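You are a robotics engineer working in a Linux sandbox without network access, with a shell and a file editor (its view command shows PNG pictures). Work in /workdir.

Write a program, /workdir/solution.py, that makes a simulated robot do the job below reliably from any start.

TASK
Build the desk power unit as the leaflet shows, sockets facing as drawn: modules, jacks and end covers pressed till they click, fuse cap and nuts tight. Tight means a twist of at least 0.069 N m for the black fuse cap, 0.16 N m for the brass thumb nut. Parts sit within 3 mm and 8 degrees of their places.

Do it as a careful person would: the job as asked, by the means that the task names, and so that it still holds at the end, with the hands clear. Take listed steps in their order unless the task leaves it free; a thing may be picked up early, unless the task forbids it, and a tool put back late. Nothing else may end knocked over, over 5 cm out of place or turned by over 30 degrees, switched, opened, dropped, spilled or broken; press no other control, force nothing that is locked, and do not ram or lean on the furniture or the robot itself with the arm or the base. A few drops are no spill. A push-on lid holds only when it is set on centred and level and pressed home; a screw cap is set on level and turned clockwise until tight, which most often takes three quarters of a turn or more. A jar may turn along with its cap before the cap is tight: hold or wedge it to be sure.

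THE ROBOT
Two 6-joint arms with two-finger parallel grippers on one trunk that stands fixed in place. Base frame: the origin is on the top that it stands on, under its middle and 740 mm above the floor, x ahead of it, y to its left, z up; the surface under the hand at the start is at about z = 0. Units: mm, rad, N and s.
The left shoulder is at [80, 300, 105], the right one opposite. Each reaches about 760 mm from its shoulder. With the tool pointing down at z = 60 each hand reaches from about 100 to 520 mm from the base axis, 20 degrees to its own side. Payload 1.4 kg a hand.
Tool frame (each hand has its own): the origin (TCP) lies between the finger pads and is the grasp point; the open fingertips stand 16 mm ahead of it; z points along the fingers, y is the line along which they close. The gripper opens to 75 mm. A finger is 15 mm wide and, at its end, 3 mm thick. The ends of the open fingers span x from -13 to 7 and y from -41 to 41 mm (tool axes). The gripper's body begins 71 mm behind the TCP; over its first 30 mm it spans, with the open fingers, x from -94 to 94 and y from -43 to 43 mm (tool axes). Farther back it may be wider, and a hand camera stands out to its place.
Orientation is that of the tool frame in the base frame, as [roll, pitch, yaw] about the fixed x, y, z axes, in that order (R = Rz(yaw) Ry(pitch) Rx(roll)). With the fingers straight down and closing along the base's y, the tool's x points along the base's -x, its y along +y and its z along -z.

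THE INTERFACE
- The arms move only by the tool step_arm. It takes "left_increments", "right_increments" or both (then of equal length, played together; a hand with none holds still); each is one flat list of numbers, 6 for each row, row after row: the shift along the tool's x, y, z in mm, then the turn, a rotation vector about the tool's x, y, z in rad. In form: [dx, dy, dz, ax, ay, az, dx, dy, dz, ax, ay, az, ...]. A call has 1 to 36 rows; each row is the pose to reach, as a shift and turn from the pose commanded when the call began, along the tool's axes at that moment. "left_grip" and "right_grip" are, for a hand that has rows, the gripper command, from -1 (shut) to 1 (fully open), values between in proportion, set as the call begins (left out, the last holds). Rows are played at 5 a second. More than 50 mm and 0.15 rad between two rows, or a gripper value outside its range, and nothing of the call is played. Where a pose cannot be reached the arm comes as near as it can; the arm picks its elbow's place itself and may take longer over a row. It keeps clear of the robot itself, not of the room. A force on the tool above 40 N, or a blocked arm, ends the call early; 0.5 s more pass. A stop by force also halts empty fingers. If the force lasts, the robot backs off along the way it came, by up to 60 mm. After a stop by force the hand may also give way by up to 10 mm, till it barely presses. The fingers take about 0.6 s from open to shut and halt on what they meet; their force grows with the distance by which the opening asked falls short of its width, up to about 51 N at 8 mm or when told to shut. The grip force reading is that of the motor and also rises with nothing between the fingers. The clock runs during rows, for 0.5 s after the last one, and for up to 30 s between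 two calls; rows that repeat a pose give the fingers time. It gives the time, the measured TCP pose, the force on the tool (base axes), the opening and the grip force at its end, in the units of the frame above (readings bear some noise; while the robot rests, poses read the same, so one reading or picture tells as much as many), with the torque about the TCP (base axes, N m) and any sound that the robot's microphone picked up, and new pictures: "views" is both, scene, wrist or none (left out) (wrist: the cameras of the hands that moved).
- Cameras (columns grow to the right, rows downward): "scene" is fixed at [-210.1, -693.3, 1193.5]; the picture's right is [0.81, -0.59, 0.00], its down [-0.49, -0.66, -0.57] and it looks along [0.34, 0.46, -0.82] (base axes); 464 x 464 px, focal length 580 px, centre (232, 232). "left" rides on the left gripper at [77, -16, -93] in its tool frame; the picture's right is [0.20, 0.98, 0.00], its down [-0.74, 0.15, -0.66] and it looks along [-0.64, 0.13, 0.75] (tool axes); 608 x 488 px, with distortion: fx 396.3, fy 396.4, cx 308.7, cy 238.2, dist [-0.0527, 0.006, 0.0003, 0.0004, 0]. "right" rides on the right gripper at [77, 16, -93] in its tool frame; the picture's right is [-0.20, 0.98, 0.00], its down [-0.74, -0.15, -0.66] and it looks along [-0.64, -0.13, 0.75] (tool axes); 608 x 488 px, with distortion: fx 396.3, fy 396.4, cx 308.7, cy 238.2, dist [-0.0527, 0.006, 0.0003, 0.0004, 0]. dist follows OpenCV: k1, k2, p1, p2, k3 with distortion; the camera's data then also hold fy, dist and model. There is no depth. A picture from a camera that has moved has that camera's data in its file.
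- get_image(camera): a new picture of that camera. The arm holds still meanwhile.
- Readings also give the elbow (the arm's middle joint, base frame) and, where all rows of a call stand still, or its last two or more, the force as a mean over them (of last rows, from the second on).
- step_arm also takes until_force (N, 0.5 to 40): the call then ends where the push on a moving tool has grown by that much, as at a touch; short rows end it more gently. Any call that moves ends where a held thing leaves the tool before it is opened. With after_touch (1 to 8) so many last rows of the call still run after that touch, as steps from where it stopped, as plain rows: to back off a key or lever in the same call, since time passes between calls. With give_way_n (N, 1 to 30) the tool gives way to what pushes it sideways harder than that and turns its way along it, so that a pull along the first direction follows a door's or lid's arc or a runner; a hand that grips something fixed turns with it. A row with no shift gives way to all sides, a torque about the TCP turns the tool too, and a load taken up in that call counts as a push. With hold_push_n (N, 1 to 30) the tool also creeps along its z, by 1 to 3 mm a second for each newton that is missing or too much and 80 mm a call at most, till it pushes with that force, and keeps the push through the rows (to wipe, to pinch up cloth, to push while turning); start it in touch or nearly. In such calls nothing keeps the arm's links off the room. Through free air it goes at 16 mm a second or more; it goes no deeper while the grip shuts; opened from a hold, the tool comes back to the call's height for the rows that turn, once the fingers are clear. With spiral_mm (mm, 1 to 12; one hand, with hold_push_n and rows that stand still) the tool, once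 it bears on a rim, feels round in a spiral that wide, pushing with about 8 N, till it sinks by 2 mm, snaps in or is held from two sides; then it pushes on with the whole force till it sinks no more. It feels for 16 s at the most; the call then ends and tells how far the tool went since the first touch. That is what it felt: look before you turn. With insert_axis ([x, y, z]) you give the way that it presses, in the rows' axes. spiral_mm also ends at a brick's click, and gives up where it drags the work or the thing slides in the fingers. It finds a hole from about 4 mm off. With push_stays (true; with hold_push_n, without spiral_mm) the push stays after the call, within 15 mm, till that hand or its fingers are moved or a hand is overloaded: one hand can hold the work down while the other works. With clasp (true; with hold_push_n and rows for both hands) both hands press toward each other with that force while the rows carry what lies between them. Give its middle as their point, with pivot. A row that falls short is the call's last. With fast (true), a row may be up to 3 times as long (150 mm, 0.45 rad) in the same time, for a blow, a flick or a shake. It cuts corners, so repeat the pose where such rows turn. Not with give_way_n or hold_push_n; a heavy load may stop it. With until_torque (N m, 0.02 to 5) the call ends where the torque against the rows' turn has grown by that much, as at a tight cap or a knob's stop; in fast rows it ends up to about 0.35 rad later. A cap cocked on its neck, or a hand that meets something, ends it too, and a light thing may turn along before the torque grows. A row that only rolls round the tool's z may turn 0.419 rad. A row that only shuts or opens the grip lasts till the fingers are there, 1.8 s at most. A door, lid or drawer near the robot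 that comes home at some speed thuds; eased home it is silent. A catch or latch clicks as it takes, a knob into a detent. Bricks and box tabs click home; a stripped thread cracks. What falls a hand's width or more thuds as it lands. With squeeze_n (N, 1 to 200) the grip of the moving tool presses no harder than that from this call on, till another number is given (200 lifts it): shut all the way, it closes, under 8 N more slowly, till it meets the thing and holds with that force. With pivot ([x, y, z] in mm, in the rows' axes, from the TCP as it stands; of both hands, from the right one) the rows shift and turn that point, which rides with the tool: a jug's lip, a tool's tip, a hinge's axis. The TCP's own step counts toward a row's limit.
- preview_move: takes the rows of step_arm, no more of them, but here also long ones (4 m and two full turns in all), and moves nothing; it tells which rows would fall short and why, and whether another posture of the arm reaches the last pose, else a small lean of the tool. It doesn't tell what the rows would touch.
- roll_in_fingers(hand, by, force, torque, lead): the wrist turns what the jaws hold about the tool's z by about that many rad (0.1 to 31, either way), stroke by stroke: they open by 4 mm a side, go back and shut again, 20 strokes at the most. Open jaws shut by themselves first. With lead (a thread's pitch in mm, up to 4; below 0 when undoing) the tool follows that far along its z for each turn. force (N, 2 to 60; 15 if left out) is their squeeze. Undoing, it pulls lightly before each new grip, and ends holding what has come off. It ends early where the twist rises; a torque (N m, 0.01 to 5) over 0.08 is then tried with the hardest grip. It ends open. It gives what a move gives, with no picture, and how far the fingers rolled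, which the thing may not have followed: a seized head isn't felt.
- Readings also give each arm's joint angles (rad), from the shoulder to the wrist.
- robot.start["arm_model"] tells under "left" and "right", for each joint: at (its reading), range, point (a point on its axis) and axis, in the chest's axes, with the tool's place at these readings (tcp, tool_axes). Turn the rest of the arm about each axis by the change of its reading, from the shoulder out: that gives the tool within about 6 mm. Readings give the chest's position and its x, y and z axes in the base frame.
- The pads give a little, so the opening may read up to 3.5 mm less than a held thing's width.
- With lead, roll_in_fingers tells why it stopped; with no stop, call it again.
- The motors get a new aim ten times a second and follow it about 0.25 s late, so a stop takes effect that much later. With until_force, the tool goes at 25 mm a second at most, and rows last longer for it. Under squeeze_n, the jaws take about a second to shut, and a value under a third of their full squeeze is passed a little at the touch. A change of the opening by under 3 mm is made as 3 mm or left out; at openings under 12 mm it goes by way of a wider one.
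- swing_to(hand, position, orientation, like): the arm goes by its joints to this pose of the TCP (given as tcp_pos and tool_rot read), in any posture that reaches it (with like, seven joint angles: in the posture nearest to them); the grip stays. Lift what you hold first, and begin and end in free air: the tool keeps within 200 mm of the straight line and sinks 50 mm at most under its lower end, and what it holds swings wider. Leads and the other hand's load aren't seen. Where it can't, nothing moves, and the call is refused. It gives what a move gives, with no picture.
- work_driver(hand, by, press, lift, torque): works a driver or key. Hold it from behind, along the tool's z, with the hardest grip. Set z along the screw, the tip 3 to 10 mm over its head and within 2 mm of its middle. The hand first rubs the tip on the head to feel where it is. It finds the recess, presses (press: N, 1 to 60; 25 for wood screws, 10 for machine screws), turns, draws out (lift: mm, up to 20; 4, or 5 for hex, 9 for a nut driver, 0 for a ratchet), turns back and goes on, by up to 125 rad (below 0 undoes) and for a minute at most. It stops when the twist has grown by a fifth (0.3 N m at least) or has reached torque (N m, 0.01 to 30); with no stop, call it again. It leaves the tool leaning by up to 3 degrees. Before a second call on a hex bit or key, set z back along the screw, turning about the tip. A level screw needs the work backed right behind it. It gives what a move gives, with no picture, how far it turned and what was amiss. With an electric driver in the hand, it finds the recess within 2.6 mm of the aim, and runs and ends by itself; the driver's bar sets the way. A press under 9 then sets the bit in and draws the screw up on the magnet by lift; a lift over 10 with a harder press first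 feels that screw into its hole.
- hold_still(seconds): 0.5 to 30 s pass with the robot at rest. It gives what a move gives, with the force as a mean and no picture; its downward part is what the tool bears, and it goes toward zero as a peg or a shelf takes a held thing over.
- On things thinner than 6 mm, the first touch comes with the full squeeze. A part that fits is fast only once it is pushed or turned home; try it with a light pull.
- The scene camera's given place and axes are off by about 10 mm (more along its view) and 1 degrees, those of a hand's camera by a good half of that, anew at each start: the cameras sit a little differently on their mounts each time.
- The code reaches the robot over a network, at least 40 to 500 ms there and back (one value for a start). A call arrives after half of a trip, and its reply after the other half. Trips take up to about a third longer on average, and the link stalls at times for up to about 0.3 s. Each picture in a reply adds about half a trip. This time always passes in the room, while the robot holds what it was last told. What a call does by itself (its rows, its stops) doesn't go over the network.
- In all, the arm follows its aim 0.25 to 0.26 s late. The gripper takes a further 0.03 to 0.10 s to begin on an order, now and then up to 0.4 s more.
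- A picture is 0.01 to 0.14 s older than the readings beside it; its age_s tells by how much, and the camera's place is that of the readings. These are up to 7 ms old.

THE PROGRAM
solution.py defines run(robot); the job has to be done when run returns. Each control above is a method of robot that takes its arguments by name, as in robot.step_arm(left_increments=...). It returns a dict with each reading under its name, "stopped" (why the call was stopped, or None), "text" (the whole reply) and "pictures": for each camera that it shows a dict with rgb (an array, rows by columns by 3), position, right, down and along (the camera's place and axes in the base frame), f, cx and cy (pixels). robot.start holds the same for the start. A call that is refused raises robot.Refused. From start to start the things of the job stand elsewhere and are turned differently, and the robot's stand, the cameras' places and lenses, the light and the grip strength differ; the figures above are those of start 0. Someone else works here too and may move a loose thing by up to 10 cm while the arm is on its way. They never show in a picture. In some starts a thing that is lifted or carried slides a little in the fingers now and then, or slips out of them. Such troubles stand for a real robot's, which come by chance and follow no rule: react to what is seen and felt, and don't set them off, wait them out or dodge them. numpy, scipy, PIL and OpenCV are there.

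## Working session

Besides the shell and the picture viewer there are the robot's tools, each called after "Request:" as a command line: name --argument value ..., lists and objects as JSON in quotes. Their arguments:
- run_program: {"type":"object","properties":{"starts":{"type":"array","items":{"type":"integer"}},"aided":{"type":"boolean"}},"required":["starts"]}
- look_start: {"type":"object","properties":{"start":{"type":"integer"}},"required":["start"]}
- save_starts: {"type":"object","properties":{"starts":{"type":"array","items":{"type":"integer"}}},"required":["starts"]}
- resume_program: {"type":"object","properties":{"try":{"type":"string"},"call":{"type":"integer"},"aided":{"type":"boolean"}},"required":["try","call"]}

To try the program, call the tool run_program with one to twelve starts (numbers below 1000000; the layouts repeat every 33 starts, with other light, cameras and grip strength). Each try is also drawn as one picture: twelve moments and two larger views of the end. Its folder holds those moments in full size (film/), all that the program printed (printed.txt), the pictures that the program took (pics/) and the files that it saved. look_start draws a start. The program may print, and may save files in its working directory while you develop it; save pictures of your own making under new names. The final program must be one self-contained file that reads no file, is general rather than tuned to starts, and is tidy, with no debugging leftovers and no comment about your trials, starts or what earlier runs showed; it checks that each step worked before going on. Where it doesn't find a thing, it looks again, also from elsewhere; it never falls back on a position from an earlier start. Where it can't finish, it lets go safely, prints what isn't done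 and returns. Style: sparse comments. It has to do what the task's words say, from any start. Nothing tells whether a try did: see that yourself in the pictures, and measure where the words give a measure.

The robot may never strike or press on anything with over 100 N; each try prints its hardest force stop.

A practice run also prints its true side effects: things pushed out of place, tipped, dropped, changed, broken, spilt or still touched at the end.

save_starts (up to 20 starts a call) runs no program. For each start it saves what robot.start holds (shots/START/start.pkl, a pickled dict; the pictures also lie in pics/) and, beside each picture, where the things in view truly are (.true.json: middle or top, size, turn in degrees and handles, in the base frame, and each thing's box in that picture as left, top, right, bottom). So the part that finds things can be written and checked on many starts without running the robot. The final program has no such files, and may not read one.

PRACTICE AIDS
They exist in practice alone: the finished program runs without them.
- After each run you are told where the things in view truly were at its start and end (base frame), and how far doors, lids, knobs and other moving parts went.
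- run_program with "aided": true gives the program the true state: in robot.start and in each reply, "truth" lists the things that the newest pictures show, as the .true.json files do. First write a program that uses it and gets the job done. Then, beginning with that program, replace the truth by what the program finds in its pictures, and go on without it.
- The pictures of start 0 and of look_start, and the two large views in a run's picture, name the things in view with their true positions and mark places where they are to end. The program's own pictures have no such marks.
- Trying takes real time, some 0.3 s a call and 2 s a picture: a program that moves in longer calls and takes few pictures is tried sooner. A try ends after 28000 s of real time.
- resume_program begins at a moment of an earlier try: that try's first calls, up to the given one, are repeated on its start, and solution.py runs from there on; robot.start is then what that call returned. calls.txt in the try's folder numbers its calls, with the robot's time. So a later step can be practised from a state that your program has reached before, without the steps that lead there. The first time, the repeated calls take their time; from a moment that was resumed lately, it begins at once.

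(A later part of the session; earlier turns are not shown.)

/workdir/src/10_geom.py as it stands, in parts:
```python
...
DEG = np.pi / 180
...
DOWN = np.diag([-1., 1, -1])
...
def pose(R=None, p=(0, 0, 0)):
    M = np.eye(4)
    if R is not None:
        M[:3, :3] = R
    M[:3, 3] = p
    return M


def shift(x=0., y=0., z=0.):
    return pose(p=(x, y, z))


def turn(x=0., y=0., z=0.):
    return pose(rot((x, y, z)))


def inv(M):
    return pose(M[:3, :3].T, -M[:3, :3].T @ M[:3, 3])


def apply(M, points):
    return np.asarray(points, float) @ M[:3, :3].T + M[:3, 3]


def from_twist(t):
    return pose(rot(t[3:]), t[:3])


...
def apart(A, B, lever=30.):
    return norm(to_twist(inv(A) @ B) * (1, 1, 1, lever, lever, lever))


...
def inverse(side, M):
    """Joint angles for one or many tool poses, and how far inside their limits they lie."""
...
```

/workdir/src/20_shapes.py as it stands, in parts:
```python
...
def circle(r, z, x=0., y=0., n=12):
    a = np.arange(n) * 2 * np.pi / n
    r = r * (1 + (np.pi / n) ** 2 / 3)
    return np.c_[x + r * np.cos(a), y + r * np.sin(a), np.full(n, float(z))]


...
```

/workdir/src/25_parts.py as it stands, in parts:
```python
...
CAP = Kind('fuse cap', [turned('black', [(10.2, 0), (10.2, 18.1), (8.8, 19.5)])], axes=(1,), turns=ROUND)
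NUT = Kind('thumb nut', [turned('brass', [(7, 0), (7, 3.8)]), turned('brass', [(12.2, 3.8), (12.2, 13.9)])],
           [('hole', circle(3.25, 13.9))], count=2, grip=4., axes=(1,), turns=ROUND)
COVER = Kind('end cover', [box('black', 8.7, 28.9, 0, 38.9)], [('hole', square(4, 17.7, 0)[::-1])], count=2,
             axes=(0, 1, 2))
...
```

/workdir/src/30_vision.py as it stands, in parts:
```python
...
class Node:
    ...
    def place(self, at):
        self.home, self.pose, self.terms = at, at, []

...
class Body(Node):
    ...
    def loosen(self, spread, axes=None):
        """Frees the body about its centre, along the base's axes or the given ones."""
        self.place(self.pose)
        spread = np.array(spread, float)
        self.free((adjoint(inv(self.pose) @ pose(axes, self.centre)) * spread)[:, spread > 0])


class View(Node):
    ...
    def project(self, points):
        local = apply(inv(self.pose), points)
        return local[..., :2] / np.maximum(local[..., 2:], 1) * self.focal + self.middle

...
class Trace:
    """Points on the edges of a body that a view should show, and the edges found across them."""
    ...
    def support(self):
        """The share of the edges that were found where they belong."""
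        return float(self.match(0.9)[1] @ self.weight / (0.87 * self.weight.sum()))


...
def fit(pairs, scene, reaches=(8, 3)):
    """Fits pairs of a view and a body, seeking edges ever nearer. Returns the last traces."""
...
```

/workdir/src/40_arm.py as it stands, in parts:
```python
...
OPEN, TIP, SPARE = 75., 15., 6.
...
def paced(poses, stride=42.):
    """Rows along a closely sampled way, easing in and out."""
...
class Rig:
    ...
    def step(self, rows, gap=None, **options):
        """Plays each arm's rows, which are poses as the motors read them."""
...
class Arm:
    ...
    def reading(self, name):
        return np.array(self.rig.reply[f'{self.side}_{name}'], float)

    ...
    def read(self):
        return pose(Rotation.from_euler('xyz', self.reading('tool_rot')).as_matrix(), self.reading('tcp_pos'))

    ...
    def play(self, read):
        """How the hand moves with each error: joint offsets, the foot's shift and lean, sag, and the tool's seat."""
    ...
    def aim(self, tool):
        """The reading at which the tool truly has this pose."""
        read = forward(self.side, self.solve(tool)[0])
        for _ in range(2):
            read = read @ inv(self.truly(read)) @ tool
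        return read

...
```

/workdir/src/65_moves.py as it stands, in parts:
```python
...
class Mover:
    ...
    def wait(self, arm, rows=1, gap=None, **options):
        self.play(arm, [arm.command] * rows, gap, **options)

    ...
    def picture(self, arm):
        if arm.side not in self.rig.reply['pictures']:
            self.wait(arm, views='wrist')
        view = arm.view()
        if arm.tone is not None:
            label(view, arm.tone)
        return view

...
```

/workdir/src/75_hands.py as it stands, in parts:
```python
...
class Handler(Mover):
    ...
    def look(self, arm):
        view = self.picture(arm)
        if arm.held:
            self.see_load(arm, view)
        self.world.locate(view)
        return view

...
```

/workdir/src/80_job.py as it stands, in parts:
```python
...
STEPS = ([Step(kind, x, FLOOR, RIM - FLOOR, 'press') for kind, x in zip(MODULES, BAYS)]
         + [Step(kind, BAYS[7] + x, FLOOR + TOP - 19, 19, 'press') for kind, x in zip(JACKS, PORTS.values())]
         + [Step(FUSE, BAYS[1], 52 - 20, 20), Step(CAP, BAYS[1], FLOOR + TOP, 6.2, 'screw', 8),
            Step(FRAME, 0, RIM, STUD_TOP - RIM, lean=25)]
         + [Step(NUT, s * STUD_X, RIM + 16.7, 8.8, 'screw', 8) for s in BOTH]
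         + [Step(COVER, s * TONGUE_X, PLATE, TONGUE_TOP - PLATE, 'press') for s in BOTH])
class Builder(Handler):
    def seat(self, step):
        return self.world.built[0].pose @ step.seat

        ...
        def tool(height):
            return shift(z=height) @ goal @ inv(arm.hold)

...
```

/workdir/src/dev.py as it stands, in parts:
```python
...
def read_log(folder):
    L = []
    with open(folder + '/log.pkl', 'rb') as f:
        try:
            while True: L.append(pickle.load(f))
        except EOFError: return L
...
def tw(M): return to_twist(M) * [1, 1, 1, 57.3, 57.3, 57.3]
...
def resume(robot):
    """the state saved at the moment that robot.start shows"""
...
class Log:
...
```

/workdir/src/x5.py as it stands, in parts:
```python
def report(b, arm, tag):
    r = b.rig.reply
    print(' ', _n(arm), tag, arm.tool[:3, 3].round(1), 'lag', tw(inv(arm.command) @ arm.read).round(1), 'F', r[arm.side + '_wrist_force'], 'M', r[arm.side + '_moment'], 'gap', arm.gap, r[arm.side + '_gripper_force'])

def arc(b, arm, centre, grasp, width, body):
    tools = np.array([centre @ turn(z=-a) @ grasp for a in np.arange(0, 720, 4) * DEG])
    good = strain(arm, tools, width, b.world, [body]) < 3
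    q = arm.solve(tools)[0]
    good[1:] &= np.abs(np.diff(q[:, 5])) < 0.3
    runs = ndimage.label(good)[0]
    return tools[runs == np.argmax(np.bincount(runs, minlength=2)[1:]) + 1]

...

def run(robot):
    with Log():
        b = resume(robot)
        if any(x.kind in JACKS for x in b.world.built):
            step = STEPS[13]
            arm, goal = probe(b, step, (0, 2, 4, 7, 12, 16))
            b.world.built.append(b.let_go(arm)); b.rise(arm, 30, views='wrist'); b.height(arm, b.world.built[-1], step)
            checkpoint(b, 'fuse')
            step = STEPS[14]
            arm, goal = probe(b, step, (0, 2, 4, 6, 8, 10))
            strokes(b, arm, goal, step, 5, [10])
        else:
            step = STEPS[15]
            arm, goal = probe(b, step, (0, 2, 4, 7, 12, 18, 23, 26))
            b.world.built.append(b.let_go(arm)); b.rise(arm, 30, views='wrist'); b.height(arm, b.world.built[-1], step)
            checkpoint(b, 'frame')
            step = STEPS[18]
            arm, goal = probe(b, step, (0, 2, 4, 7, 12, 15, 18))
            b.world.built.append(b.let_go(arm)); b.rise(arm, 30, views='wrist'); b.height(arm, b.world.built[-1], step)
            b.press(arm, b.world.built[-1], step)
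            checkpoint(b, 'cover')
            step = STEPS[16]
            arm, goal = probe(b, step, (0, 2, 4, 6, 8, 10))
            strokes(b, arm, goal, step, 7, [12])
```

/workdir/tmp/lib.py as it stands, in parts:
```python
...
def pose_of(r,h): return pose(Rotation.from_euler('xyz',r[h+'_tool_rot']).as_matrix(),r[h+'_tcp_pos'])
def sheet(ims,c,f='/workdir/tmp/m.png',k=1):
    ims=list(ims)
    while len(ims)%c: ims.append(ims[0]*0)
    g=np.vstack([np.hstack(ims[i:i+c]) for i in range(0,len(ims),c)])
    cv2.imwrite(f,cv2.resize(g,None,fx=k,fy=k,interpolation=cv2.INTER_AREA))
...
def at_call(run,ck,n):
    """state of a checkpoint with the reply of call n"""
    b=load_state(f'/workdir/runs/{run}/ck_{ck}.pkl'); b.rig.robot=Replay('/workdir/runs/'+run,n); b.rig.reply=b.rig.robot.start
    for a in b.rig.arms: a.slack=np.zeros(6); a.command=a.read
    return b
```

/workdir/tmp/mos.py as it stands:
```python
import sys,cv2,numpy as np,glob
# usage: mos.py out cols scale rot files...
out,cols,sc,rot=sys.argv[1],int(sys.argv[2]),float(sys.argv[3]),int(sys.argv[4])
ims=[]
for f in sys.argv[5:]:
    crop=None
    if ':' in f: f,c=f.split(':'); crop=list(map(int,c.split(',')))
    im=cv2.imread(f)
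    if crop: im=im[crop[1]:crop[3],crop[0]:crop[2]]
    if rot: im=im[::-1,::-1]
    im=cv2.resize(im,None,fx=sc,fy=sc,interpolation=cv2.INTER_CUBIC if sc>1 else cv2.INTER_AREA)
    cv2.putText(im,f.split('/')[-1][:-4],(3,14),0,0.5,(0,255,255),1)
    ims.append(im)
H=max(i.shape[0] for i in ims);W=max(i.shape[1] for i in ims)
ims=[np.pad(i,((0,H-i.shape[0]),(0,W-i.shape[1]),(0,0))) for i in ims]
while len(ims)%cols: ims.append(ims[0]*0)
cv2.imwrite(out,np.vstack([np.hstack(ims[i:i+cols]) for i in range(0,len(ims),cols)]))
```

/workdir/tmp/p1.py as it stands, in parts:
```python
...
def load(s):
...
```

```bash
cd /workdir
sed -n '/109 inspect/,/162 HEIGHT/p' runs/013_start5/trace.txt | cut -c1-170 | grep -v ' look '; python tmp/mos.py tmp/m.png 3 1 0 runs/013_start5/v{119,120,146,153,156,158}.jpg; ls runs/013_start5/v1[1-5]*
```

```text
  109 inspect end cover True [ 0.    0.    0.01  0.01 -0.   -0.  ] end cover 1.4
  110 glide [416.9  67.2  29.3] miss [-2.5 -1.1 12.8] [-1.7  0.2 -0.3] F [-12.8, 6.8, 25.6]
  111 glide [416.4  67.5  27.5] miss [-2.9 -0.7 11. ] [-1.9  0.5 -0.6] F [-13.2, 7.2, 29.0]
  112 glide [416.5  67.7  26.7] miss [-2.9 -0.6 10.1] [-1.7  0.7 -0.5] F [-13.6, 9.8, 31.0]
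   [113] stopped in row 2 (left hand): the force on the tool passed its limit at 45 N (the readings are from after the stop); the commanded pose is now the measured one
trying again: the left arm was stopped: stopped in row 2 (left hand): the force on the tool passed its limit at 45 N (the readings are from after the stop); the commanded
  114 glide [416.6  66.4  72.6] miss [ 0.3 -1.1 -7.1] [0.5 0.6 0.1] F [1.4, -0.7, -0.3]
 take end cover at [419.  60.   9.] up 0.0 left tilt -45 w 58 cost 2.0 via [[180.0, 160.0]]
  115 inspect end cover True [ 0.  0.  0.  0.  0. -0.] end cover 1.19
  116 glide [419.2  72.1  19.3] miss [ 0.2  0.4 -0.1] [ 0.2 -0.1 -0.1] F [3.3, -0.5, 1.0]
  117 wait (5, 0) {'squeeze_n': 30} moved [ 0.6 -0.6 -0.1] gap 57.7 30.0 F [0.8, 0.3, 0.6]
  118 glide [420.1  71.2  62.4] miss [ 0.4 -0.3 -1.8] [0.  0.1 0. ] F [-0.9, -0.5, -0.5]
  118 load gap -0.1 sup 0.95 moved [-0.65 -0.04 -0.33  0.97 -0.3   0.87]
 put [380. 340.   0.] up 1.0 tilt 46
  119 load gap -0.1 sup 0.91 moved [ 0.07 -0.11 -0.09  0.46 -0.09  0.37]
  120 glide [381.1 329.3  32.8] miss [ 1.4 -0.9  2.6] [-0.1  0.4  0.1] F [0.1, 1.3, 6.9]
  121 glide [381.8 330.3  33.6] miss [2.1 0.1 3.7] [ 0.3 -0.2 -0.3] F [5.5, -4.4, 11.6]
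  122 glide [382.1 330.5  33.4] miss [2.3 0.4 3.4] [ 0.3 -0.2 -0.6] F [2.2, -1.4, 11.8]
  123 glide [381.7 330.7  33.3] miss [1.9 0.5 3.3] [ 0.3 -0.3 -0.5] F [6.4, -4.2, 15.4]
trying again: the left hand does not get to its place
  124 glide [382.1 330.5  34. ] miss [ 0.5 -0.2 -0.6] [-0.  -0.1 -0.1] F [2.0, -1.5, 8.6]
  126 glide [382.5 330.8  76. ] miss [-0.9  0.8 -4.1] [ 0.  -0.1  0.1] F [0.2, -0.1, -1.3]
 take end cover at [504. 378.   9.] up 0.0 left tilt -45 w 58 cost 2.0 via [[180.0, 160.0]]
  127 inspect end cover True [ 0.   -0.02  0.01 -0.04  0.    0.  ] end cover 1.23
  128 glide [491.3 374.1  16.2] miss [-2.3  0.3 -3.1] [-0.1  0.1  0.3] F [-1.0, 0.4, 1.5]
  129 glide [493.  374.3  16.9] miss [-0.6  0.4 -2.5] [-0.1  0.1  0.3] F [-2.1, -0.6, 0.0]
  130 glide [493.6 374.   17.2] miss [-0.   0.1 -2.2] [-0.   0.1 -0.1] F [1.6, 0.1, -0.7]
  131 glide [493.5 374.5  17.6] miss [-0.1  0.6 -1.8] [-0.   0.1 -0. ] F [0.3, 0.1, -1.6]
  132 wait (5, 0) {'squeeze_n': 30} moved [0.1 0.1 0.9] gap 57.7 30.0 F [0.5, -0.1, 1.5]
  133 glide [493.1 376.2  61.7] miss [-0.4  1.6 -1.8] [-0.1  0.1 -0. ] F [0.6, 1.2, -0.5]
  133 load gap -0.8 sup 0.45 moved [ 3.45  0.28  4.62 -0.14  2.95  0.29]
 put [420. 120.   0.] up 1.0 tilt 42
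  134 load gap -0.8 sup 0.98 moved [ 3.91 -0.02  3.45  0.23 -2.56  0.02]
  135 glide [413.7 102.2  35.9] miss [ 4.3 -0.1  5.1] [ 0.3 -1.8 -0.5] F [2.9, 2.1, 2.5]
  136 glide [413.5 102.5  32.1] miss [4.  0.2 1.6] [-0.2 -1.7 -0.3] F [4.5, -2.2, 2.1]
  137 glide [413.2 102.4  31.9] miss [3.7 0.1 1.4] [-0.  -1.4 -0.2] F [2.7, 4.2, 0.9]
  138 glide [412.7 102.2  31.7] miss [ 3.3 -0.1  1.2] [ 0.1 -1.3 -0.1] F [4.7, 3.5, 0.7]
trying again: the left hand does not get to its place
  139 glide [413.6 102.1  32.7] miss [ 0.9 -0.1 -1.2] [-0.   0.1  0.2] F [-0.3, 2.3, -1.7]
  141 glide [414.2 101.9  74.9] miss [-2.9  1.9 -3.9] [0.4 1.4 0.4] F [1.2, -0.2, -0.7]
 take end cover at [428. 122.  19.] up 1.0 left tilt -8 w 58 cost 0.5 via []
  146 inspect end cover True [-0.02 -0.    0.    0.    0.    0.23] end cover 1.29
  147 glide [424.  118.8  42.3] miss [-1.2 -0.   1.4] [-0.2 -0.2 -0.1] F [1.3, -0.4, 0.9]
  148 glide [423.9 118.8  42.2] miss [-1.3 -0.1  1.3] [-0.2 -0.2 -0.1] F [-0.4, 0.8, 1.6]
  149 glide [424.9 118.9  40.8] miss [-0.3  0.1 -0. ] [-0.2 -0.1 -0. ] F [-0.5, 0.7, 1.2]
  150 wait (5, 0) {'squeeze_n': 30} moved [ 0.5 -1.  -0.4] gap 57.4 26.4 F [0.7, -0.1, 0.6]
  151 glide [425.4 117.2  85. ] miss [ 0.  -0.7 -0.4] [ 0.2  0.2 -0.1] F [0.9, 0.0, -1.3]
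  151 load gap -0.4 sup 0.98 moved [-0.25  0.28 -0.08 -0.2   0.65 -0.1 ]
  152 load gap -0.4 sup 0.77 moved [ 0.65 -0.04  0.28  0.51  3.26  0.58]
  153 glide [281.9 224.8  68. ] miss [-0.7  1.5  0.4] [ 0.7  0.1 -0.1] F [1.5, -1.2, 1.4]
  153 load gap -0.4 sup 0.95 moved [-1.03  0.1   0.2  -0.45 -2.38 -0.65]
   part [ 1.  -0.6 24.1  0.1 -1.6  0.4]
  154 glide [283.5 223.2  68.7] miss [ 0.8 -0.3  1. ] [-0.3 -0.1 -0.1] F [-1.4, 1.1, -0.7]
  154 load gap -0.4 sup 0.95 moved [ 0.06 -0.02 -0.09 -0.15 -0.13 -0.12]
   part [ 0.3  1.1 25.   0.3 -0.5  0.3]
== checkpoint 154 end cover above t=434.8 cpu=19 mem=137
  155 d0 [282.8 222.7  66.2] lag [-0.8  0.1 -1.4 -0.1 -0.3  0. ] F [-1.2, 1.4, 3.4] M [-0.13, 0.06, 0.03] gap 57.4 26.8
  155 load gap -0.4 sup 0.95 moved [ 0.01 -0.02 -0.02 -0.03  0.   -0.07]
   part [ 0.7  0.4 23.4  0.1 -0.3  0.2]
  156 d2 [282.9 222.9  66.5] lag [-0.9  0.1 -3.7 -0.  -0.2 -0.1] F [1.9, 0.1, 11.4] M [-0.22, 0.31, -0.01] gap 57.4 27.1
  156 load gap -0.4 sup 0.95 moved [-0.01 -0.    0.01 -0.04  0.02 -0.02]
   part [ 0.7  0.4 23.4  0.1 -0.3  0.2]
  158 glide [283.8 222.2  97.8] miss [ 1.2 -0.3  0.5] [-0.1 -0.2  0. ] F [-2.2, 1.2, -0.5]
  158 HEIGHT end cover -7.2 sup 0.48 [ 0.  -0.  -7.2] slack [-0.63  0.56  1.94  0.27 -0.01 -0.13]
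  159 wait (2, 33) {} moved [-0.3  0.2  0.2] gap 33.3 0.0 F [0.3, -0.7, 0.8]
  160 glide [283.2 219.8  54.2] miss [0.2 1.1 1.6] [ 0.2 -0.1 -0.1] F [-1.6, 1.2, 4.6]
  161 wait (20,) {'hold_push_n': 30} moved [ -3.6   9.6 -14.1] gap 33.3 0.0 F [0.7, 0.0, 29.7]
  162 glide [282.8 219.4  70.6] miss [-0.1  0.6 -1.9] [ 0.  -0.2  0.2] F [-0.1, 0.0, -2.0]
  162 HEIGHT end cover 5.7 sup 0.49 [ 1.1 -0.1  5.7] slack [-0.83  1.    1.24  0.23  0.03  0.2 ]
runs/013_start5/v115.jpg
runs/013_start5/v118.jpg
runs/013_start5/v119.jpg
runs/013_start5/v127.jpg
runs/013_start5/v133.jpg
runs/013_start5/v134.jpg
runs/013_start5/v146.jpg
runs/013_start5/v151.jpg
runs/013_start5/v152.jpg
runs/013_start5/v153.jpg
runs/013_start5/v154.jpg
runs/013_start5/v155.jpg
runs/013_start5/v156.jpg
runs/013_start5/v158.jpg[ WARN:0@0.020] global loadsave.cpp:275 findDecoder imread_('runs/013_start5/v120.jpg'): can't open/read file: check file path/integrity
Traceback (most recent call last):
  File "/workdir/tmp/mos.py", line 11, in <module>
    im=cv2.resize(im,None,fx=sc,fy=sc,interpolation=cv2.INTER_CUBIC if sc>1 else cv2.INTER_AREA)
cv2.error: OpenCV(4.12.0) /io/opencv/modules/imgproc/src/resize.cpp:4208: error: (-215:Assertion failed) !ssize.empty() in function 'resize'
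```

```bash
cd /workdir; python tmp/mos.py tmp/m.png 3 1 0 runs/013_start5/v{118,119,146,153,156,158}.jpg
```

```text
(no output)
```

View /workdir/tmp/m.png

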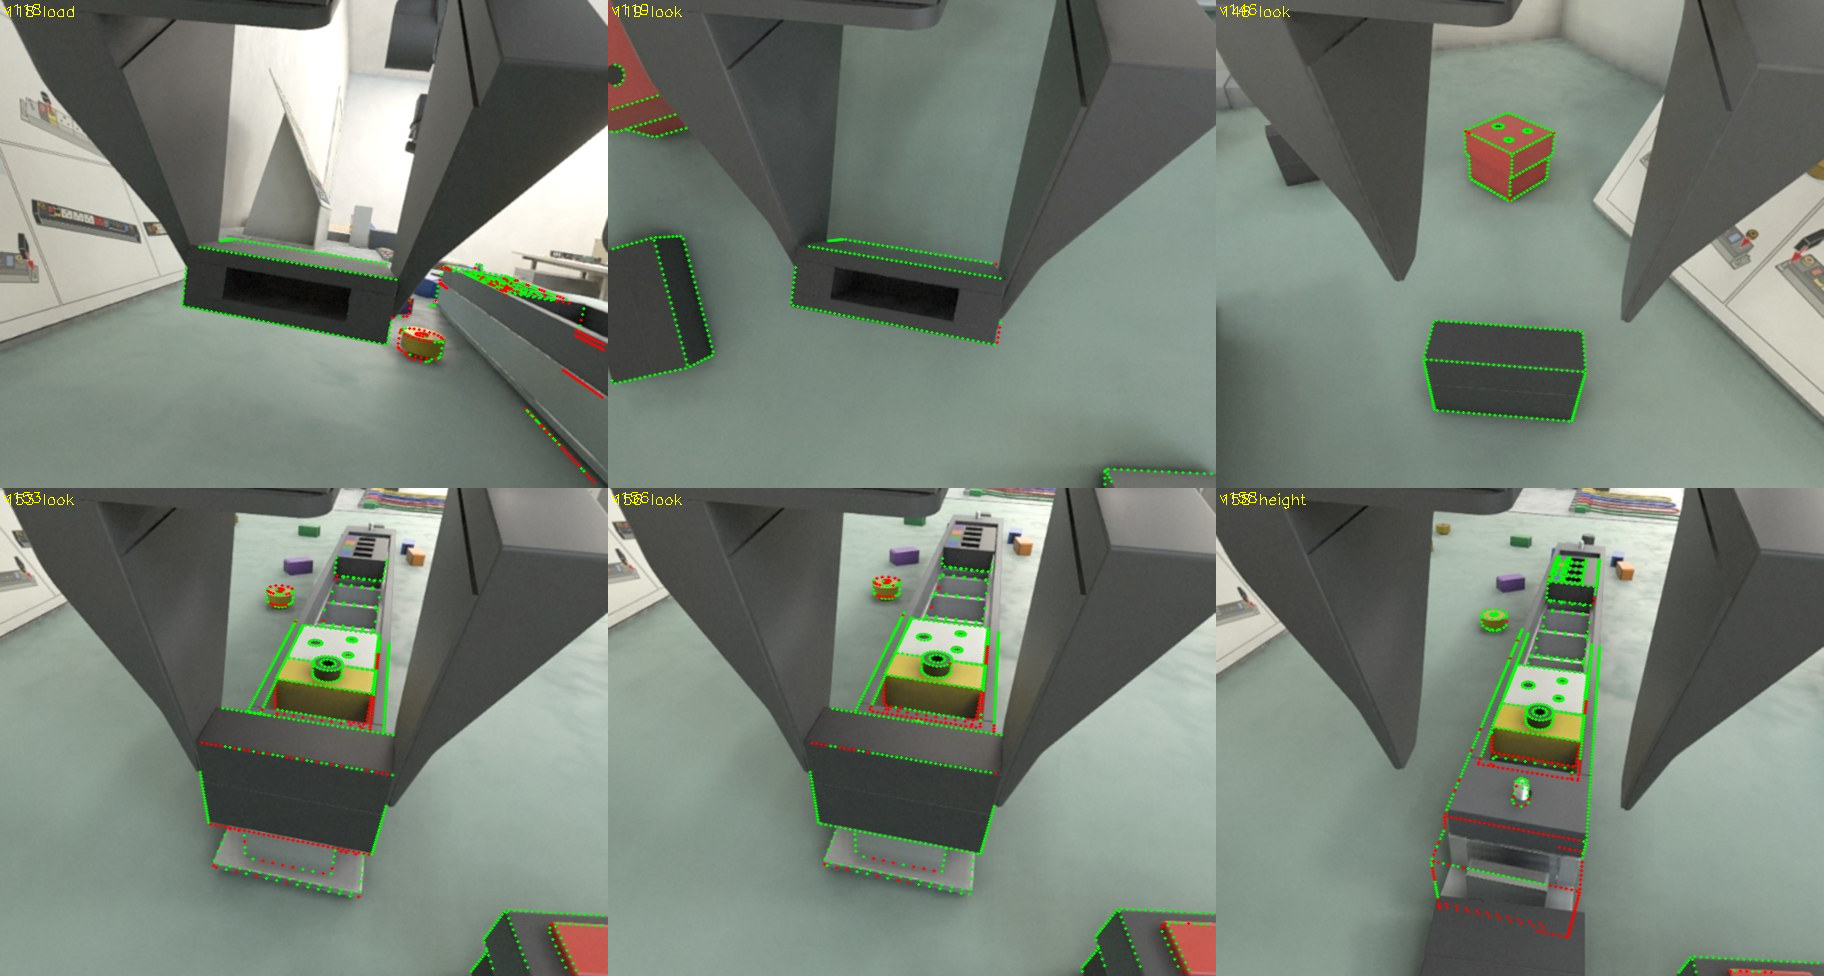

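```bash
cd /workdir; python - <<'E'
exec(open('/workdir/tmp/lib.py').read())
def zoom(v,T,c,r,k=6,g=.6):
    x,y=v.project(c).astype(int); x0,y0=max(x-r,0),max(y-r,0)
    im=(255*np.clip(v.rgb[y0:y0+2*r,x0:x0+2*r,::-1]/170,0,1)**g).astype(np.uint8); im=cv2.resize(im,None,fx=k,fy=k,interpolation=cv2.INTER_CUBIC)
    for t in T:
        for p in v.project(apply(t.body.pose,t.points)): cv2.circle(im,tuple(int(q) for q in (p-(x0,y0)+.5)*k),1,(0,255,255),-1)
    return im[::-1,::-1]
b=at_call('013_start5',154,154); a=b.rig.arms[0]; v=b.look(a); H=b.world.built[0]
print('cover in housing',tw(inv(H.pose)@a.tool@a.hold), 'frame',tw(inv(H.pose)@b.world.built[-1].pose))
b=at_call('013_start5',154,158); a=b.rig.arms[0]; a.held=None; v=b.look(a); H=b.world.built[0]
T=[Trace(v,x,b.world.built,3) for x in (H,b.world.built[-1])]
i1=zoom(v,T,apply(H.pose,(-220,0,25)),100,4)
b=at_call('013_start5',154,119); a=b.rig.arms[0]; v=b.picture(a)
c=Body(COVER,shift(380,340,25+38.9)@turn(x=np.pi)); y=a.tool[:3,1]; c.place(shift(380,340,25+38.9)@turn(z=np.arctan2(y[1],y[0])+np.pi/2)@turn(x=np.pi))
c.loosen([3,3,3,.05,.05,.05]); T=fit([(v,c)],[],(18,9,4,2)); print(T[0].support())
i2=zoom(v,[Trace(v,c,[],3)],apply(c.pose,(0,0,0)),100,4)
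sheet([i1,i2],2)
E
```

```text
  154 load gap -0.4 sup 0.95 moved [ 0.   -0.01 -0.01 -0.06 -0.01 -0.05]
  154 look l slack [-0.2   0.64  1.26  0.48  0.24 -0.24]
cover in housing [-220.98    1.1    27.89    0.49   -0.54    0.39] frame [ 0.06 -0.32 26.73 -0.11 -0.5  -0.08]
  158 look l slack [ 0.2   0.78  1.04  0.35  0.05 -0.01]
0.7816534941218725
```

View /workdir/tmp/m.png

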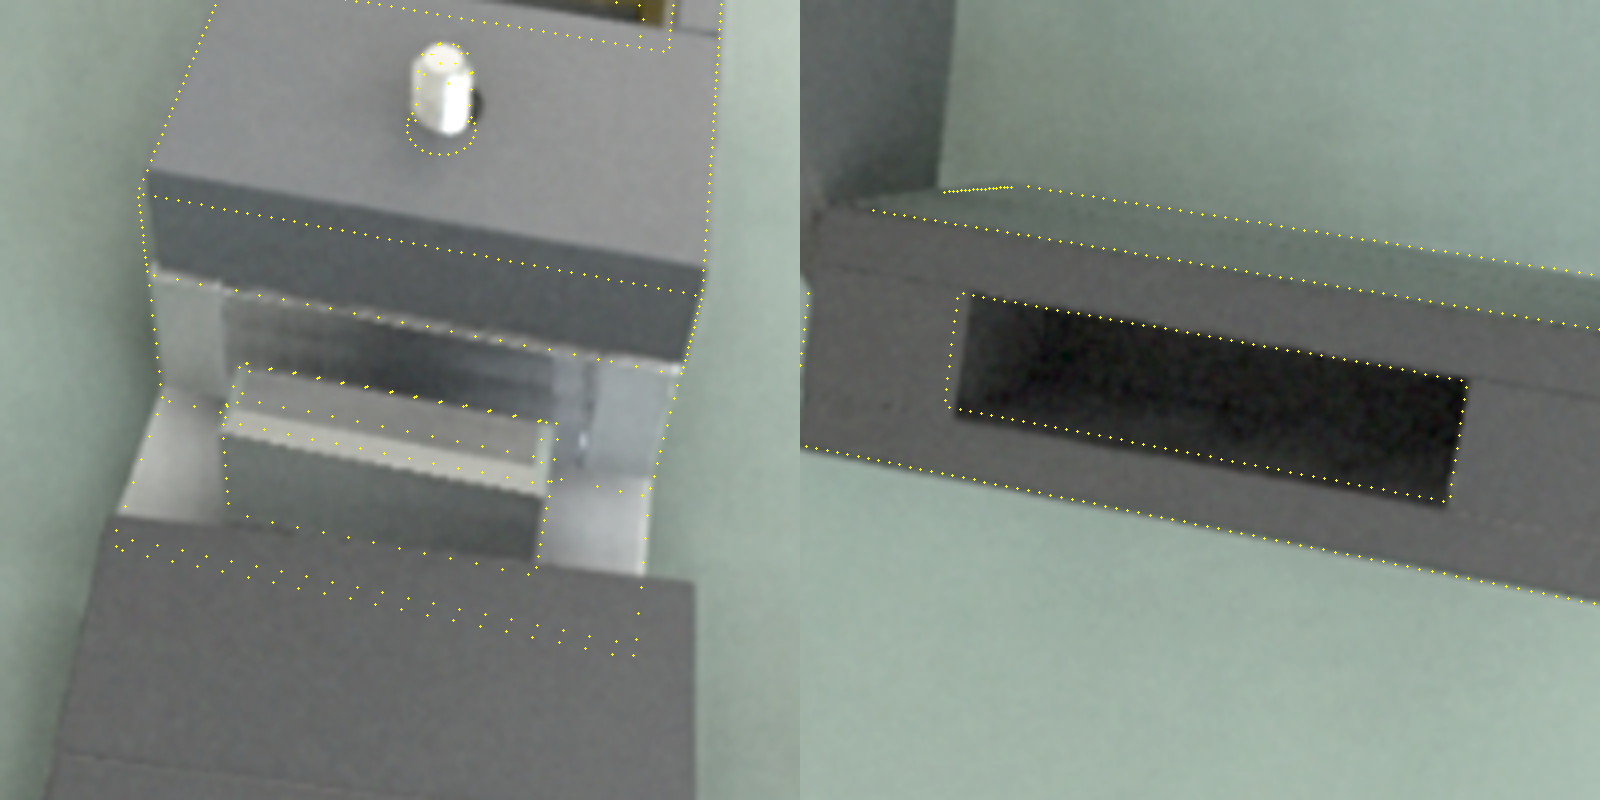

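```bash
cd /workdir; python - <<'E'
exec(open('/workdir/tmp/lib.py').read())
for run,ck,ns in ('013_start5',99,(110,111,112,121,122,123,135,136,137,138)),('010_start0',35,(38,39,40,43,44,45,46)):
  for n in ns:
    b=at_call(run,ck,n); a=b.rig.arms[0]; F,M=a.reading('wrist_force'),a.reading('moment')*1000; T=a.tool
    r=np.cross(F,M)/(F@F); r=r+F*(-T[2,3]-r[2])/F[2]
    print(n,T[:3,3].round(1),'tilt',round(np.arcsin(T[2,0])/DEG,1),round(np.arcsin(T[2,1])/DEG,1),F,M,'on table, tool frame',(T[:3,:3].T@r).round(),'q',(a.joints/DEG).round(),'gap',a.gap)
E
ls runs/013_start5/film; python tmp/mos.py tmp/m.png 2 2 0 runs/013_start5/film/0[2-5]*
```

```text
110 [418.2  68.   29.1] tilt 46.7 1.5 [-12.8   6.8  25.6] [ 2910. -1250.  1660.] on table, tool frame [-92. -61. -58.] q [-13.  31. 109.  30. -45. 106.] gap 68.1
111 [417.7  68.3  27.3] tilt 47.0 1.8 [-13.2   7.2  29. ] [ 3200. -1370.  1860.] on table, tool frame [-91. -58. -60.] q [-13.  32. 109.  30. -46. 106.] gap 68.1
112 [417.7  68.5  26.5] tilt 46.7 2.0 [-13.6   9.8  31. ] [ 3580. -1490.  2060.] on table, tool frame [-92. -58. -62.] q [-13.  32. 109.  30. -45. 106.] gap 67.7
121 [381.4 330.1  33.6] tilt 46.2 2.0 [ 5.5 -4.4 11.6] [-1380.   560.   640.] on table, tool frame [-92. -59. -51.] q [-21.  31. 107.  60.  44. -63.] gap 57.7
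122 [381.7 330.3  33.3] tilt 46.2 2.0 [ 2.2 -1.4 11.8] [-1320.   400.   540.] on table, tool frame [-101.  -42.  -59.] q [-21.  31. 108.  60.  45. -63.] gap 57.7
123 [381.3 330.5  33.2] tilt 46.2 2.1 [ 6.4 -4.2 15.4] [-1820.   660.   790.] on table, tool frame [-96. -54. -56.] q [-21.  31. 108.  60.  45. -63.] gap 57.7
135 [413.1 102.2  35.4] tilt 45.8 1.3 [2.9 2.1 2.5] [-160.  160.  200.] on table, tool frame [-126.  -19.  -80.] q [-50.  48.  77.  73.  44. -64.] gap 57.0
136 [412.8 102.5  31.6] tilt 45.2 1.5 [ 4.5 -2.2  2.1] [-90. 180. 330.] on table, tool frame [ -74. -130.  -34.] q [-50.  48.  77.  72.  43. -64.] gap 57.0
137 [412.5 102.4  31.4] tilt 45.3 1.2 [2.7 4.2 0.9] [-110.  -40.  140.] on table, tool frame [-201.   17. -158.] q [-50.  48.  77.  73.  43. -64.] gap 57.0
138 [412.1 102.2  31.2] tilt 45.3 1.0 [4.7 3.5 0.7] [-100.  -50.  180.] on table, tool frame [-217.  -86. -177.] q [-50.  48.  77.  73.  43. -64.] gap 57.0
38 [149.3 418.   19. ] tilt 37.9 -0.3 [3.1 0.2 4.4] [ 110. -100.  -70.] on table, tool frame [-23.  21.   6.] q [ 34.  24. 121.  74.  12. -15.] gap 57.0
39 [149.2 417.6  18.8] tilt 37.9 -0.1 [8.5 2.9 4.5] [ 110. -100. -200.] on table, tool frame [-3. 20. 21.] q [ 34.  24. 121.  74.  12. -15.] gap 57.0
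40 [147.7 417.9  18.8] tilt 38.1 0.1 [2.2 1.4 2.4] [  0. -70. -20.] on table, tool frame [-15.  -2.  12.] q [ 34.  24. 121.  74.  12. -15.] gap 44.4
43 [ 33.6 495.9  37.4] tilt -53.3 0.5 [ 0.8 -1.1  4. ] [-90.  90. -40.] on table, tool frame [45.  5.  2.] q [ 127.  -12.  143.   58.  -53. -100.] gap 44.4
44 [ 35.1 496.5  37.2] tilt -53.6 0.5 [ 1.2 -0.9  6.1] [ 20. 180.  30.] on table, tool frame [46. 26.  0.] q [ 127.  -12.  144.   58.  -54. -100.] gap 44.4
45 [ 35.  496.2  37.3] tilt -53.8 0.6 [-2.1  0.4  3.8] [-130.  -10.   10.] on table, tool frame [ 26. -38.  27.] q [ 127.  -12.  144.   58.  -54. -100.] gap 44.4
46 [ 34.7 495.9  37.1] tilt -53.8 0.6 [-2.8  1.3  5.8] [-110.  -40.   10.] on table, tool frame [ 23. -34.  30.] q [ 127.  -12.  144.   58.  -54. -101.] gap 44.4
00_0s.png
01_29s.png
02_58s.png
03_99s.png
04_133s.png
05_169s.png
06_210s.png
07_265s.png
08_337s.png
09_421s.png
10_531s.png
11_643s.png
```

```bash
cd /workdir
python - <<'E'
s=open('src/x5.py').read()
s=s[:s.index('def run(')]+'''def run(robot):
    with Log():
        b = resume(robot)
        body = b.world.built[-1]; step = STEPS[14 if body.kind is CAP else 16]; arm = b.rig.arms[0]
        goal = b.seat(step); grasp = pose(DOWN, (0, 0, body.shape.high[2] - 8.5 + TIP)); b.width = 2 * body.shape.high[1]
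        h = 0 if body.kind is CAP else 2
        plan = [(18, .1, 20), (18, .2, 20), (18, .3, 20), (25, .2, 20), (25, .3, 20), (25, .45, 20), (35, .45, 20), (35, .6, 20), (51, .6, 20), (51, .9, 20)]
        if body.kind is NUT: plan = [(18, .1, 99)] * 4 + plan
        for squeeze, torque, n in plan:
            A = arc(b, arm, shift(z=h) @ goal, grasp, b.width, body)
            i = np.argmin([apart(T, arm.tool, 200) for T in A])
            b.play(arm, paced([arm.command] + [arm.aim(shift(z=2) @ T) for T in A[i::-1]]) + [arm.aim(A[0])] * 2)
            b.wait(arm, 4, 0, squeeze_n=squeeze); report(b, arm, 'shut')
            t = arm.tool
            b.rig.step({arm: paced([arm.command] + [arm.aim(shift(z=-.7) @ T) for T in A[:n]])}, until_torque=torque)
            report(b, arm, f'sq {squeeze} tq {torque} turned {tw(inv(t) @ arm.tool)[5]:.0f}')
            b.play(arm, [arm.read] * 2, b.width + 12)
            h = max(h - .7, 0)
'''
open('src/x6.py','w').write(s)
E
./mk x6;  echo '/workdir/runs/01[23]_start*/ck_2[25][12].pkl' > tmp/resume.txt
```

```text
(no output)
```

Request:
resume_program --try "012_start11" --call 252

```text
start 11: the program ran to its end; ended at 816 s after 40 calls; force stops 0; side effects: none; picture: runs/014_start11/film.png
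truly, at the start (base frame, mm): cartridge fuse middle [423.0, -176.0, 21.0], turned -93.0 degrees; fascia frame middle [379.0, 162.0, 9.0], turned -88.0 degrees; black switch module middle [182.0, 231.0, 11.0], turned -127.0 degrees; yellow fuse module middle [245.0, 518.0, 23.0], turned -102.0 degrees; white socket module middle [188.0, 445.0, 20.0], turned -125.0 degrees; white socket module middle [371.0, 426.0, 20.0], turned -74.0 degrees; white socket module middle [298.0, 433.0, 20.0], turned -89.0 degrees; red socket module middle [555.0, 457.0, 20.0], turned 127.0 degrees; grey charger module middle [334.0, 549.0, 11.0], turned -65.0 degrees; black data module middle [209.0, -192.0, 20.0], turned -52.0 degrees; blue number module middle [302.0, -279.0, 11.0], turned -104.0 degrees; blue data jack middle [70.0, 91.0, 7.0], turned -47.0 degrees; green data jack middle [476.0, -202.0, 7.0], turned -179.0 degrees; orange data jack middle [464.0, 37.0, 7.0], turned -38.0 degrees; purple data jack middle [513.0, -145.0, 7.0], turned -148.0 degrees; black fuse cap middle [404.0, -245.0, 10.0], turned 79.0 degrees
truly, at the end (base frame, mm): fascia frame middle [379.0, 162.0, 9.0], turned -88.0 degrees; black switch module middle [182.0, 231.0, 11.0], turned -127.0 degrees; yellow fuse module middle [284.0, 294.0, 29.0], turned -92.0 degrees; white socket module middle [188.0, 445.0, 20.0], turned -125.0 degrees; white socket module middle [284.0, 260.0, 26.0], turned -90.0 degrees; red socket module middle [555.0, 457.0, 20.0], turned 127.0 degrees; grey charger module middle [334.0, 549.0, 11.0], turned -65.0 degrees; black data module middle [284.0, 35.0, 26.0], turned -90.0 degrees; blue number module middle [302.0, -279.0, 11.0], turned -104.0 degrees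; blue data jack middle [70.0, 91.0, 7.0], turned -47.0 degrees; green data jack middle [476.0, -202.0, 7.0], turned -179.0 degrees; orange data jack middle [284.0, 25.0, 42.0], turned 90.0 degrees; purple data jack middle [284.0, 4.0, 42.0], turned 90.0 degrees; black fuse cap middle [284.0, 294.0, 56.0], turned 29.0 degrees; brass thumb nut middle [396.0, -93.0, 7.0], turned 125.0 degrees; brass thumb nut middle [139.0, -295.0, 7.0], turned 48.0 degrees
```

Request:
resume_program --try "013_start5" --call 221

```text
start 5: the program ran to its end; ended at 822 s after 56 calls; force stops 1, the hardest at 45 N; side effects: none; picture: runs/015_start5/film.png
truly, at the start (base frame, mm): cartridge fuse middle [526.0, -274.0, 21.0], turned -106.0 degrees; fascia frame middle [454.0, 1.0, 9.0], turned 87.0 degrees; black switch module middle [194.0, 253.0, 22.0], turned -81.0 degrees; yellow fuse module middle [254.0, 328.0, 23.0], turned -78.0 degrees; white socket module middle [382.0, 270.0, 20.0], turned -71.0 degrees; white socket module middle [273.0, 424.0, 20.0], turned -79.0 degrees; red socket module middle [502.0, 274.0, 20.0], turned 21.0 degrees; grey charger module middle [324.0, 511.0, 11.0], turned -9.0 degrees; black data module middle [173.0, -107.0, 20.0], turned -66.0 degrees; blue number module middle [298.0, -288.0, 11.0], turned 155.0 degrees; blue data jack middle [232.0, -308.0, 7.0], turned -94.0 degrees; green data jack middle [383.0, -359.0, 7.0], turned -8.0 degrees; black fuse cap middle [279.0, -378.0, 10.0], turned -142.0 degrees; brass thumb nut middle [355.0, -55.0, 7.0], turned 110.0 degrees; black end cover middle [356.0, 413.0, 9.0], turned 180.0 degrees; brass thumb nut middle [520.0, -389.0, 7.0], turned -144.0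 degrees
truly, at the end (base frame, mm): fascia frame middle [279.0, -9.0, 37.0], turned 91.0 degrees; black switch module middle [194.0, 253.0, 22.0], turned -81.0 degrees; yellow fuse module middle [275.0, 138.0, 29.0], turned -89.0 degrees; white socket module middle [200.0, 469.0, 20.0], turned -84.0 degrees; white socket module middle [276.0, 104.0, 26.0], turned -89.0 degrees; white socket module middle [273.0, 424.0, 20.0], turned -79.0 degrees; red socket module middle [502.0, 274.0, 20.0], turned 21.0 degrees; grey charger module middle [324.0, 511.0, 11.0], turned -9.0 degrees; black data module middle [282.0, -122.0, 26.0], turned -88.0 degrees; blue number module middle [298.0, -288.0, 11.0], turned 155.0 degrees; blue data jack middle [232.0, -308.0, 7.0], turned -94.0 degrees; green data jack middle [383.0, -359.0, 7.0], turned -8.0 degrees; orange data jack middle [223.0, -255.0, 7.0], turned 101.0 degrees; purple data jack middle [360.0, -167.0, 7.0], turned 38.0 degrees; black fuse cap middle [279.0, -378.0, 10.0], turned -142.0 degrees; brass thumb nut middle [274.0, 189.0, 52.0], turned -102.0 degrees
```

```bash
cd /workdir; cat runs/014*/trace.txt runs/015*/trace.txt | grep -v ' wait \| shut ' | sed 's/; the commanded pose is now the measured one/;SYNC/' | cut -c1-260
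```

```text
resume /workdir/runs/012_start11/ck_252.pkl 1.0
   [255] stopped in row 3 (left hand): the torque grew by the amount asked;SYNC
  255 sq 18 tq 0.1 turned 5 [285.6 293.   71.1] lag [0. 0. 0. 0. 0. 0.] F [2.0, 0.5, 0.4] M [0.07, -0.11, -0.21] gap 20.2 13.8
  259 sq 18 tq 0.2 turned 75 [285.7 294.6  71.4] lag [-1.7 -0.8 -0.2  0.2 -0.4 -1.3] F [-2.8, 0.1, -0.4] M [0.0, -0.07, 0.11] gap 20.0 14.8
  263 sq 18 tq 0.3 turned 75 [285.6 294.   71.6] lag [-1.2 -1.1 -0.4  0.3 -0.4 -1.5] F [-1.4, 1.2, 0.3] M [0.04, 0.01, 0.17] gap 20.0 14.4
   [267] stopped in row 5 (left hand): the torque grew by the amount asked;SYNC
  267 sq 25 tq 0.2 turned 18 [284.6 294.9  71.7] lag [0. 0. 0. 0. 0. 0.] F [1.9, 1.8, 0.7] M [0.01, 0.04, -0.13] gap 20.0 21.1
  271 sq 25 tq 0.3 turned 75 [285.3 293.8  71.1] lag [-0.8 -0.9 -0.  -0.1  0.1 -1.4] F [-5.2, -1.7, -0.4] M [0.08, -0.08, 0.19] gap 20.0 21.3
  275 sq 25 tq 0.45 turned 75 [285.2 293.7  71.1] lag [-0.7 -0.9  0.  -0.3 -0.3 -1.4] F [-1.8, 0.9, -1.0] M [-0.07, -0.06, 0.19] gap 20.0 20.7
  279 sq 35 tq 0.45 turned 74 [284.5 292.9  71.7] lag [ 0.5 -1.  -0.6 -0.2  0.4 -2.3] F [-3.9, -0.7, -0.6] M [0.01, -0.18, 0.38] gap 20.0 33.7
  283 sq 35 tq 0.6 turned 74 [284.4 292.8  71.5] lag [ 0.5 -0.9 -0.3  0.1 -0.2 -2.5] F [-2.4, 0.4, 0.4] M [0.0, -0.07, 0.38] gap 20.0 33.4
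   [287] stopped in row 4 (left hand): the torque grew by the amount asked;SYNC
  287 sq 51 tq 0.6 turned 17 [285.8 293.3  71.6] lag [0. 0. 0. 0. 0. 0.] F [1.5, 0.6, 1.1] M [0.04, -0.07, -0.04] gap 20.0 50.5
  291 sq 51 tq 0.9 turned 73 [288.3 296.6  71.9] lag [-5.  -1.2 -0.8 -0.4 -1.5 -2. ] F [-1.1, 3.7, 5.7] M [-0.16, -0.02, 0.42] gap 19.2 45.6
resume /workdir/runs/013_start5/ck_221.pkl 2.1
  224 sq 18 tq 0.1 turned -113 [281.5 195.9  66.9] lag [-0.7 -1.6 -0.8  0.4  0.4 -0.5] F [0.4, 0.1, -0.2] M [-0.13, -0.03, 0.07] gap 23.7 14.7
  228 sq 18 tq 0.1 turned -113 [282.7 196.5  66.1] lag [ 0.6 -1.5 -0.7  0.4  0.3 -0.4] F [0.3, -2.1, 1.4] M [-0.02, -0.11, 0.08] gap 23.7 14.7
   [232] stopped in row 30 (left hand): the torque grew by the amount asked;SYNC
  232 sq 18 tq 0.1 turned -133 [282.2 196.   65.3] lag [0. 0. 0. 0. 0. 0.] F [-0.3, 1.2, 0.5] M [-0.1, -0.04, -0.03] gap 23.7 15.1
   [236] stopped in row 4 (left hand): the torque grew by the amount asked;SYNC
  236 sq 18 tq 0.1 turned 17 [281.5 193.7  63.7] lag [0. 0. 0. 0. 0. 0.] F [3.1, 0.5, 0.7] M [0.06, 0.02, -0.09] gap 23.7 14.4
   [240] stopped in row 4 (left hand): the torque grew by the amount asked;SYNC
  240 sq 18 tq 0.1 turned 18 [282.  194.8  64.7] lag [0. 0. 0. 0. 0. 0.] F [1.8, -0.8, 0.7] M [0.0, 0.0, -0.11] gap 23.7 14.2
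   [244] stopped in row 11 (left hand): the held thing left the tool;SYNC
  244 sq 18 tq 0.2 turned 76 [296.8 199.7  63. ] lag [0. 0. 0. 0. 0. 0.] F [-0.9, 0.4, 1.7] M [-0.01, -0.01, 0.02] gap 0.0 0.3
  248 sq 18 tq 0.3 turned 75 [285.3 196.9  64.6] lag [-2.9  1.  -0.5 -0.1 -0.7 -0.9] F [-0.8, 2.4, 1.3] M [0.01, -0.1, 0.14] gap 23.3 14.2
   [252] stopped in row 5 (left hand): the torque grew by the amount asked;SYNC
  252 sq 25 tq 0.2 turned 24 [281.9 195.9  64.8] lag [0. 0. 0. 0. 0. 0.] F [3.7, -1.1, 0.6] M [0.12, 0.08, -0.09] gap 23.3 23.4
  256 sq 25 tq 0.3 turned 76 [285.5 196.3  64. ] lag [-2.9  0.4  0.1 -0.3 -0.8 -0.7] F [-0.3, 1.8, 1.3] M [-0.09, -0.03, 0.05] gap 23.3 24.3
  260 sq 25 tq 0.45 turned 75 [281.9 194.8  63.9] lag [ 1.   0.4  0.2 -0.3  0.  -1. ] F [-2.9, 2.2, 0.3] M [-0.14, -0.08, 0.1] gap 24.1 23.8
  264 sq 35 tq 0.45 turned 75 [281.8 194.7  63.9] lag [ 1.2  0.3  0.3 -0.1  0.2 -1.5] F [3.2, -0.1, 1.8] M [0.09, 0.07, 0.12] gap 24.1 28.8
  268 sq 35 tq 0.6 turned 75 [285.  196.2  63.4] lag [-2.4  0.4  0.7 -0.3 -0.7 -0.9] F [-1.2, 2.5, 0.5] M [-0.1, -0.01, 0.07] gap 23.3 27.2
   [272] stopped in row 11 (left hand): the held thing left the tool;SYNC
  272 sq 51 tq 0.6 turned 74 [293.3 199.7  63.7] lag [0. 0. 0. 0. 0. 0.] F [-0.3, 0.1, 0.2] M [0.0, -0.06, -0.03] gap 0.0 35.0
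   [276] stopped in row 8 (left hand): the held thing left the tool;SYNC
  276 sq 51 tq 0.9 turned 51 [284.6 200.   63.2] lag [0. 0. 0. 0. 0. 0.] F [-0.2, -0.6, -1.3] M [0.02, -0.01, 0.0] gap 0.0 38.5
```

```bash
cd /workdir
python - <<'E'
exec(open('/workdir/tmp/lib.py').read())
L=read_log('/workdir/runs/010_start5')
for n,name,kw,r in L[-2:-1]:
    print(n,[l for l in r['text'].split('\n') if not l.startswith(('left_','chest'))])
    R=np.array(kw['right_increments']).reshape(-1,6); p=pose_of(L[-3][3],'right')
    print(len(R)); 
    for row in R[-3:]: q,m=inverse('right',p@from_twist(row)); print((p@from_twist(row))[:3,3],q/DEG,m)
    print(inverse('right',pose_of(r,'right'))[0]/DEG)
T=pickle.load(open('tmp/truth.pkl','rb')); print(type(T), list(T)[:2] if isinstance(T,dict) else T[0][:1]); print(T[0][0] if isinstance(T[0],list) else list(T[0].items())[0])
E
```

```text
97 ['time_s: 297.3', 'right_tcp_pos: [146.7, -64.8, 67.6]', 'right_tool_rot: [-3.068, -0.89, 2.604]', 'right_wrist_force: [-2.2, -1.2, 10.7]', 'right_moment: [-0.08, -1.07, -0.29]', 'right_finger_gap: 15.9', 'right_gripper_force: 29.2', 'right_joint angles: [0.628, 0.372, 0.0, 2.075, 1.23, 0.817, 0.916]', 'right_elbow: [153.8, -232.1, 351.3]', "right joints allow a turn about the tool's z of: [1.047, -3.142]"]
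26
[154.56 -67.53  69.26] [ 35.4   20.45 117.28  71.46  40.49 -53.07] 0.2887875123863637
[153.76 -68.1   54.77] [ 35.4   22.16 118.82  68.21  40.49 -53.07] 0.3455053129309509
[153.76 -68.1   54.77] [ 35.4   22.16 118.82  68.21  40.49 -53.07] 0.3455053129309509
[ 36.05  21.3  118.81  70.56  43.13 -52.46]
<class 'dict'> [0, 1]
{'name': 'cartridge fuse', 'centre': [472.0, -238.0, 21.0], 'size': [6.0, 6.0, 32.0], 'yaw': -91.0, 'tilt': 0, 'foot_top_z': [5.0, 37.0]}
```

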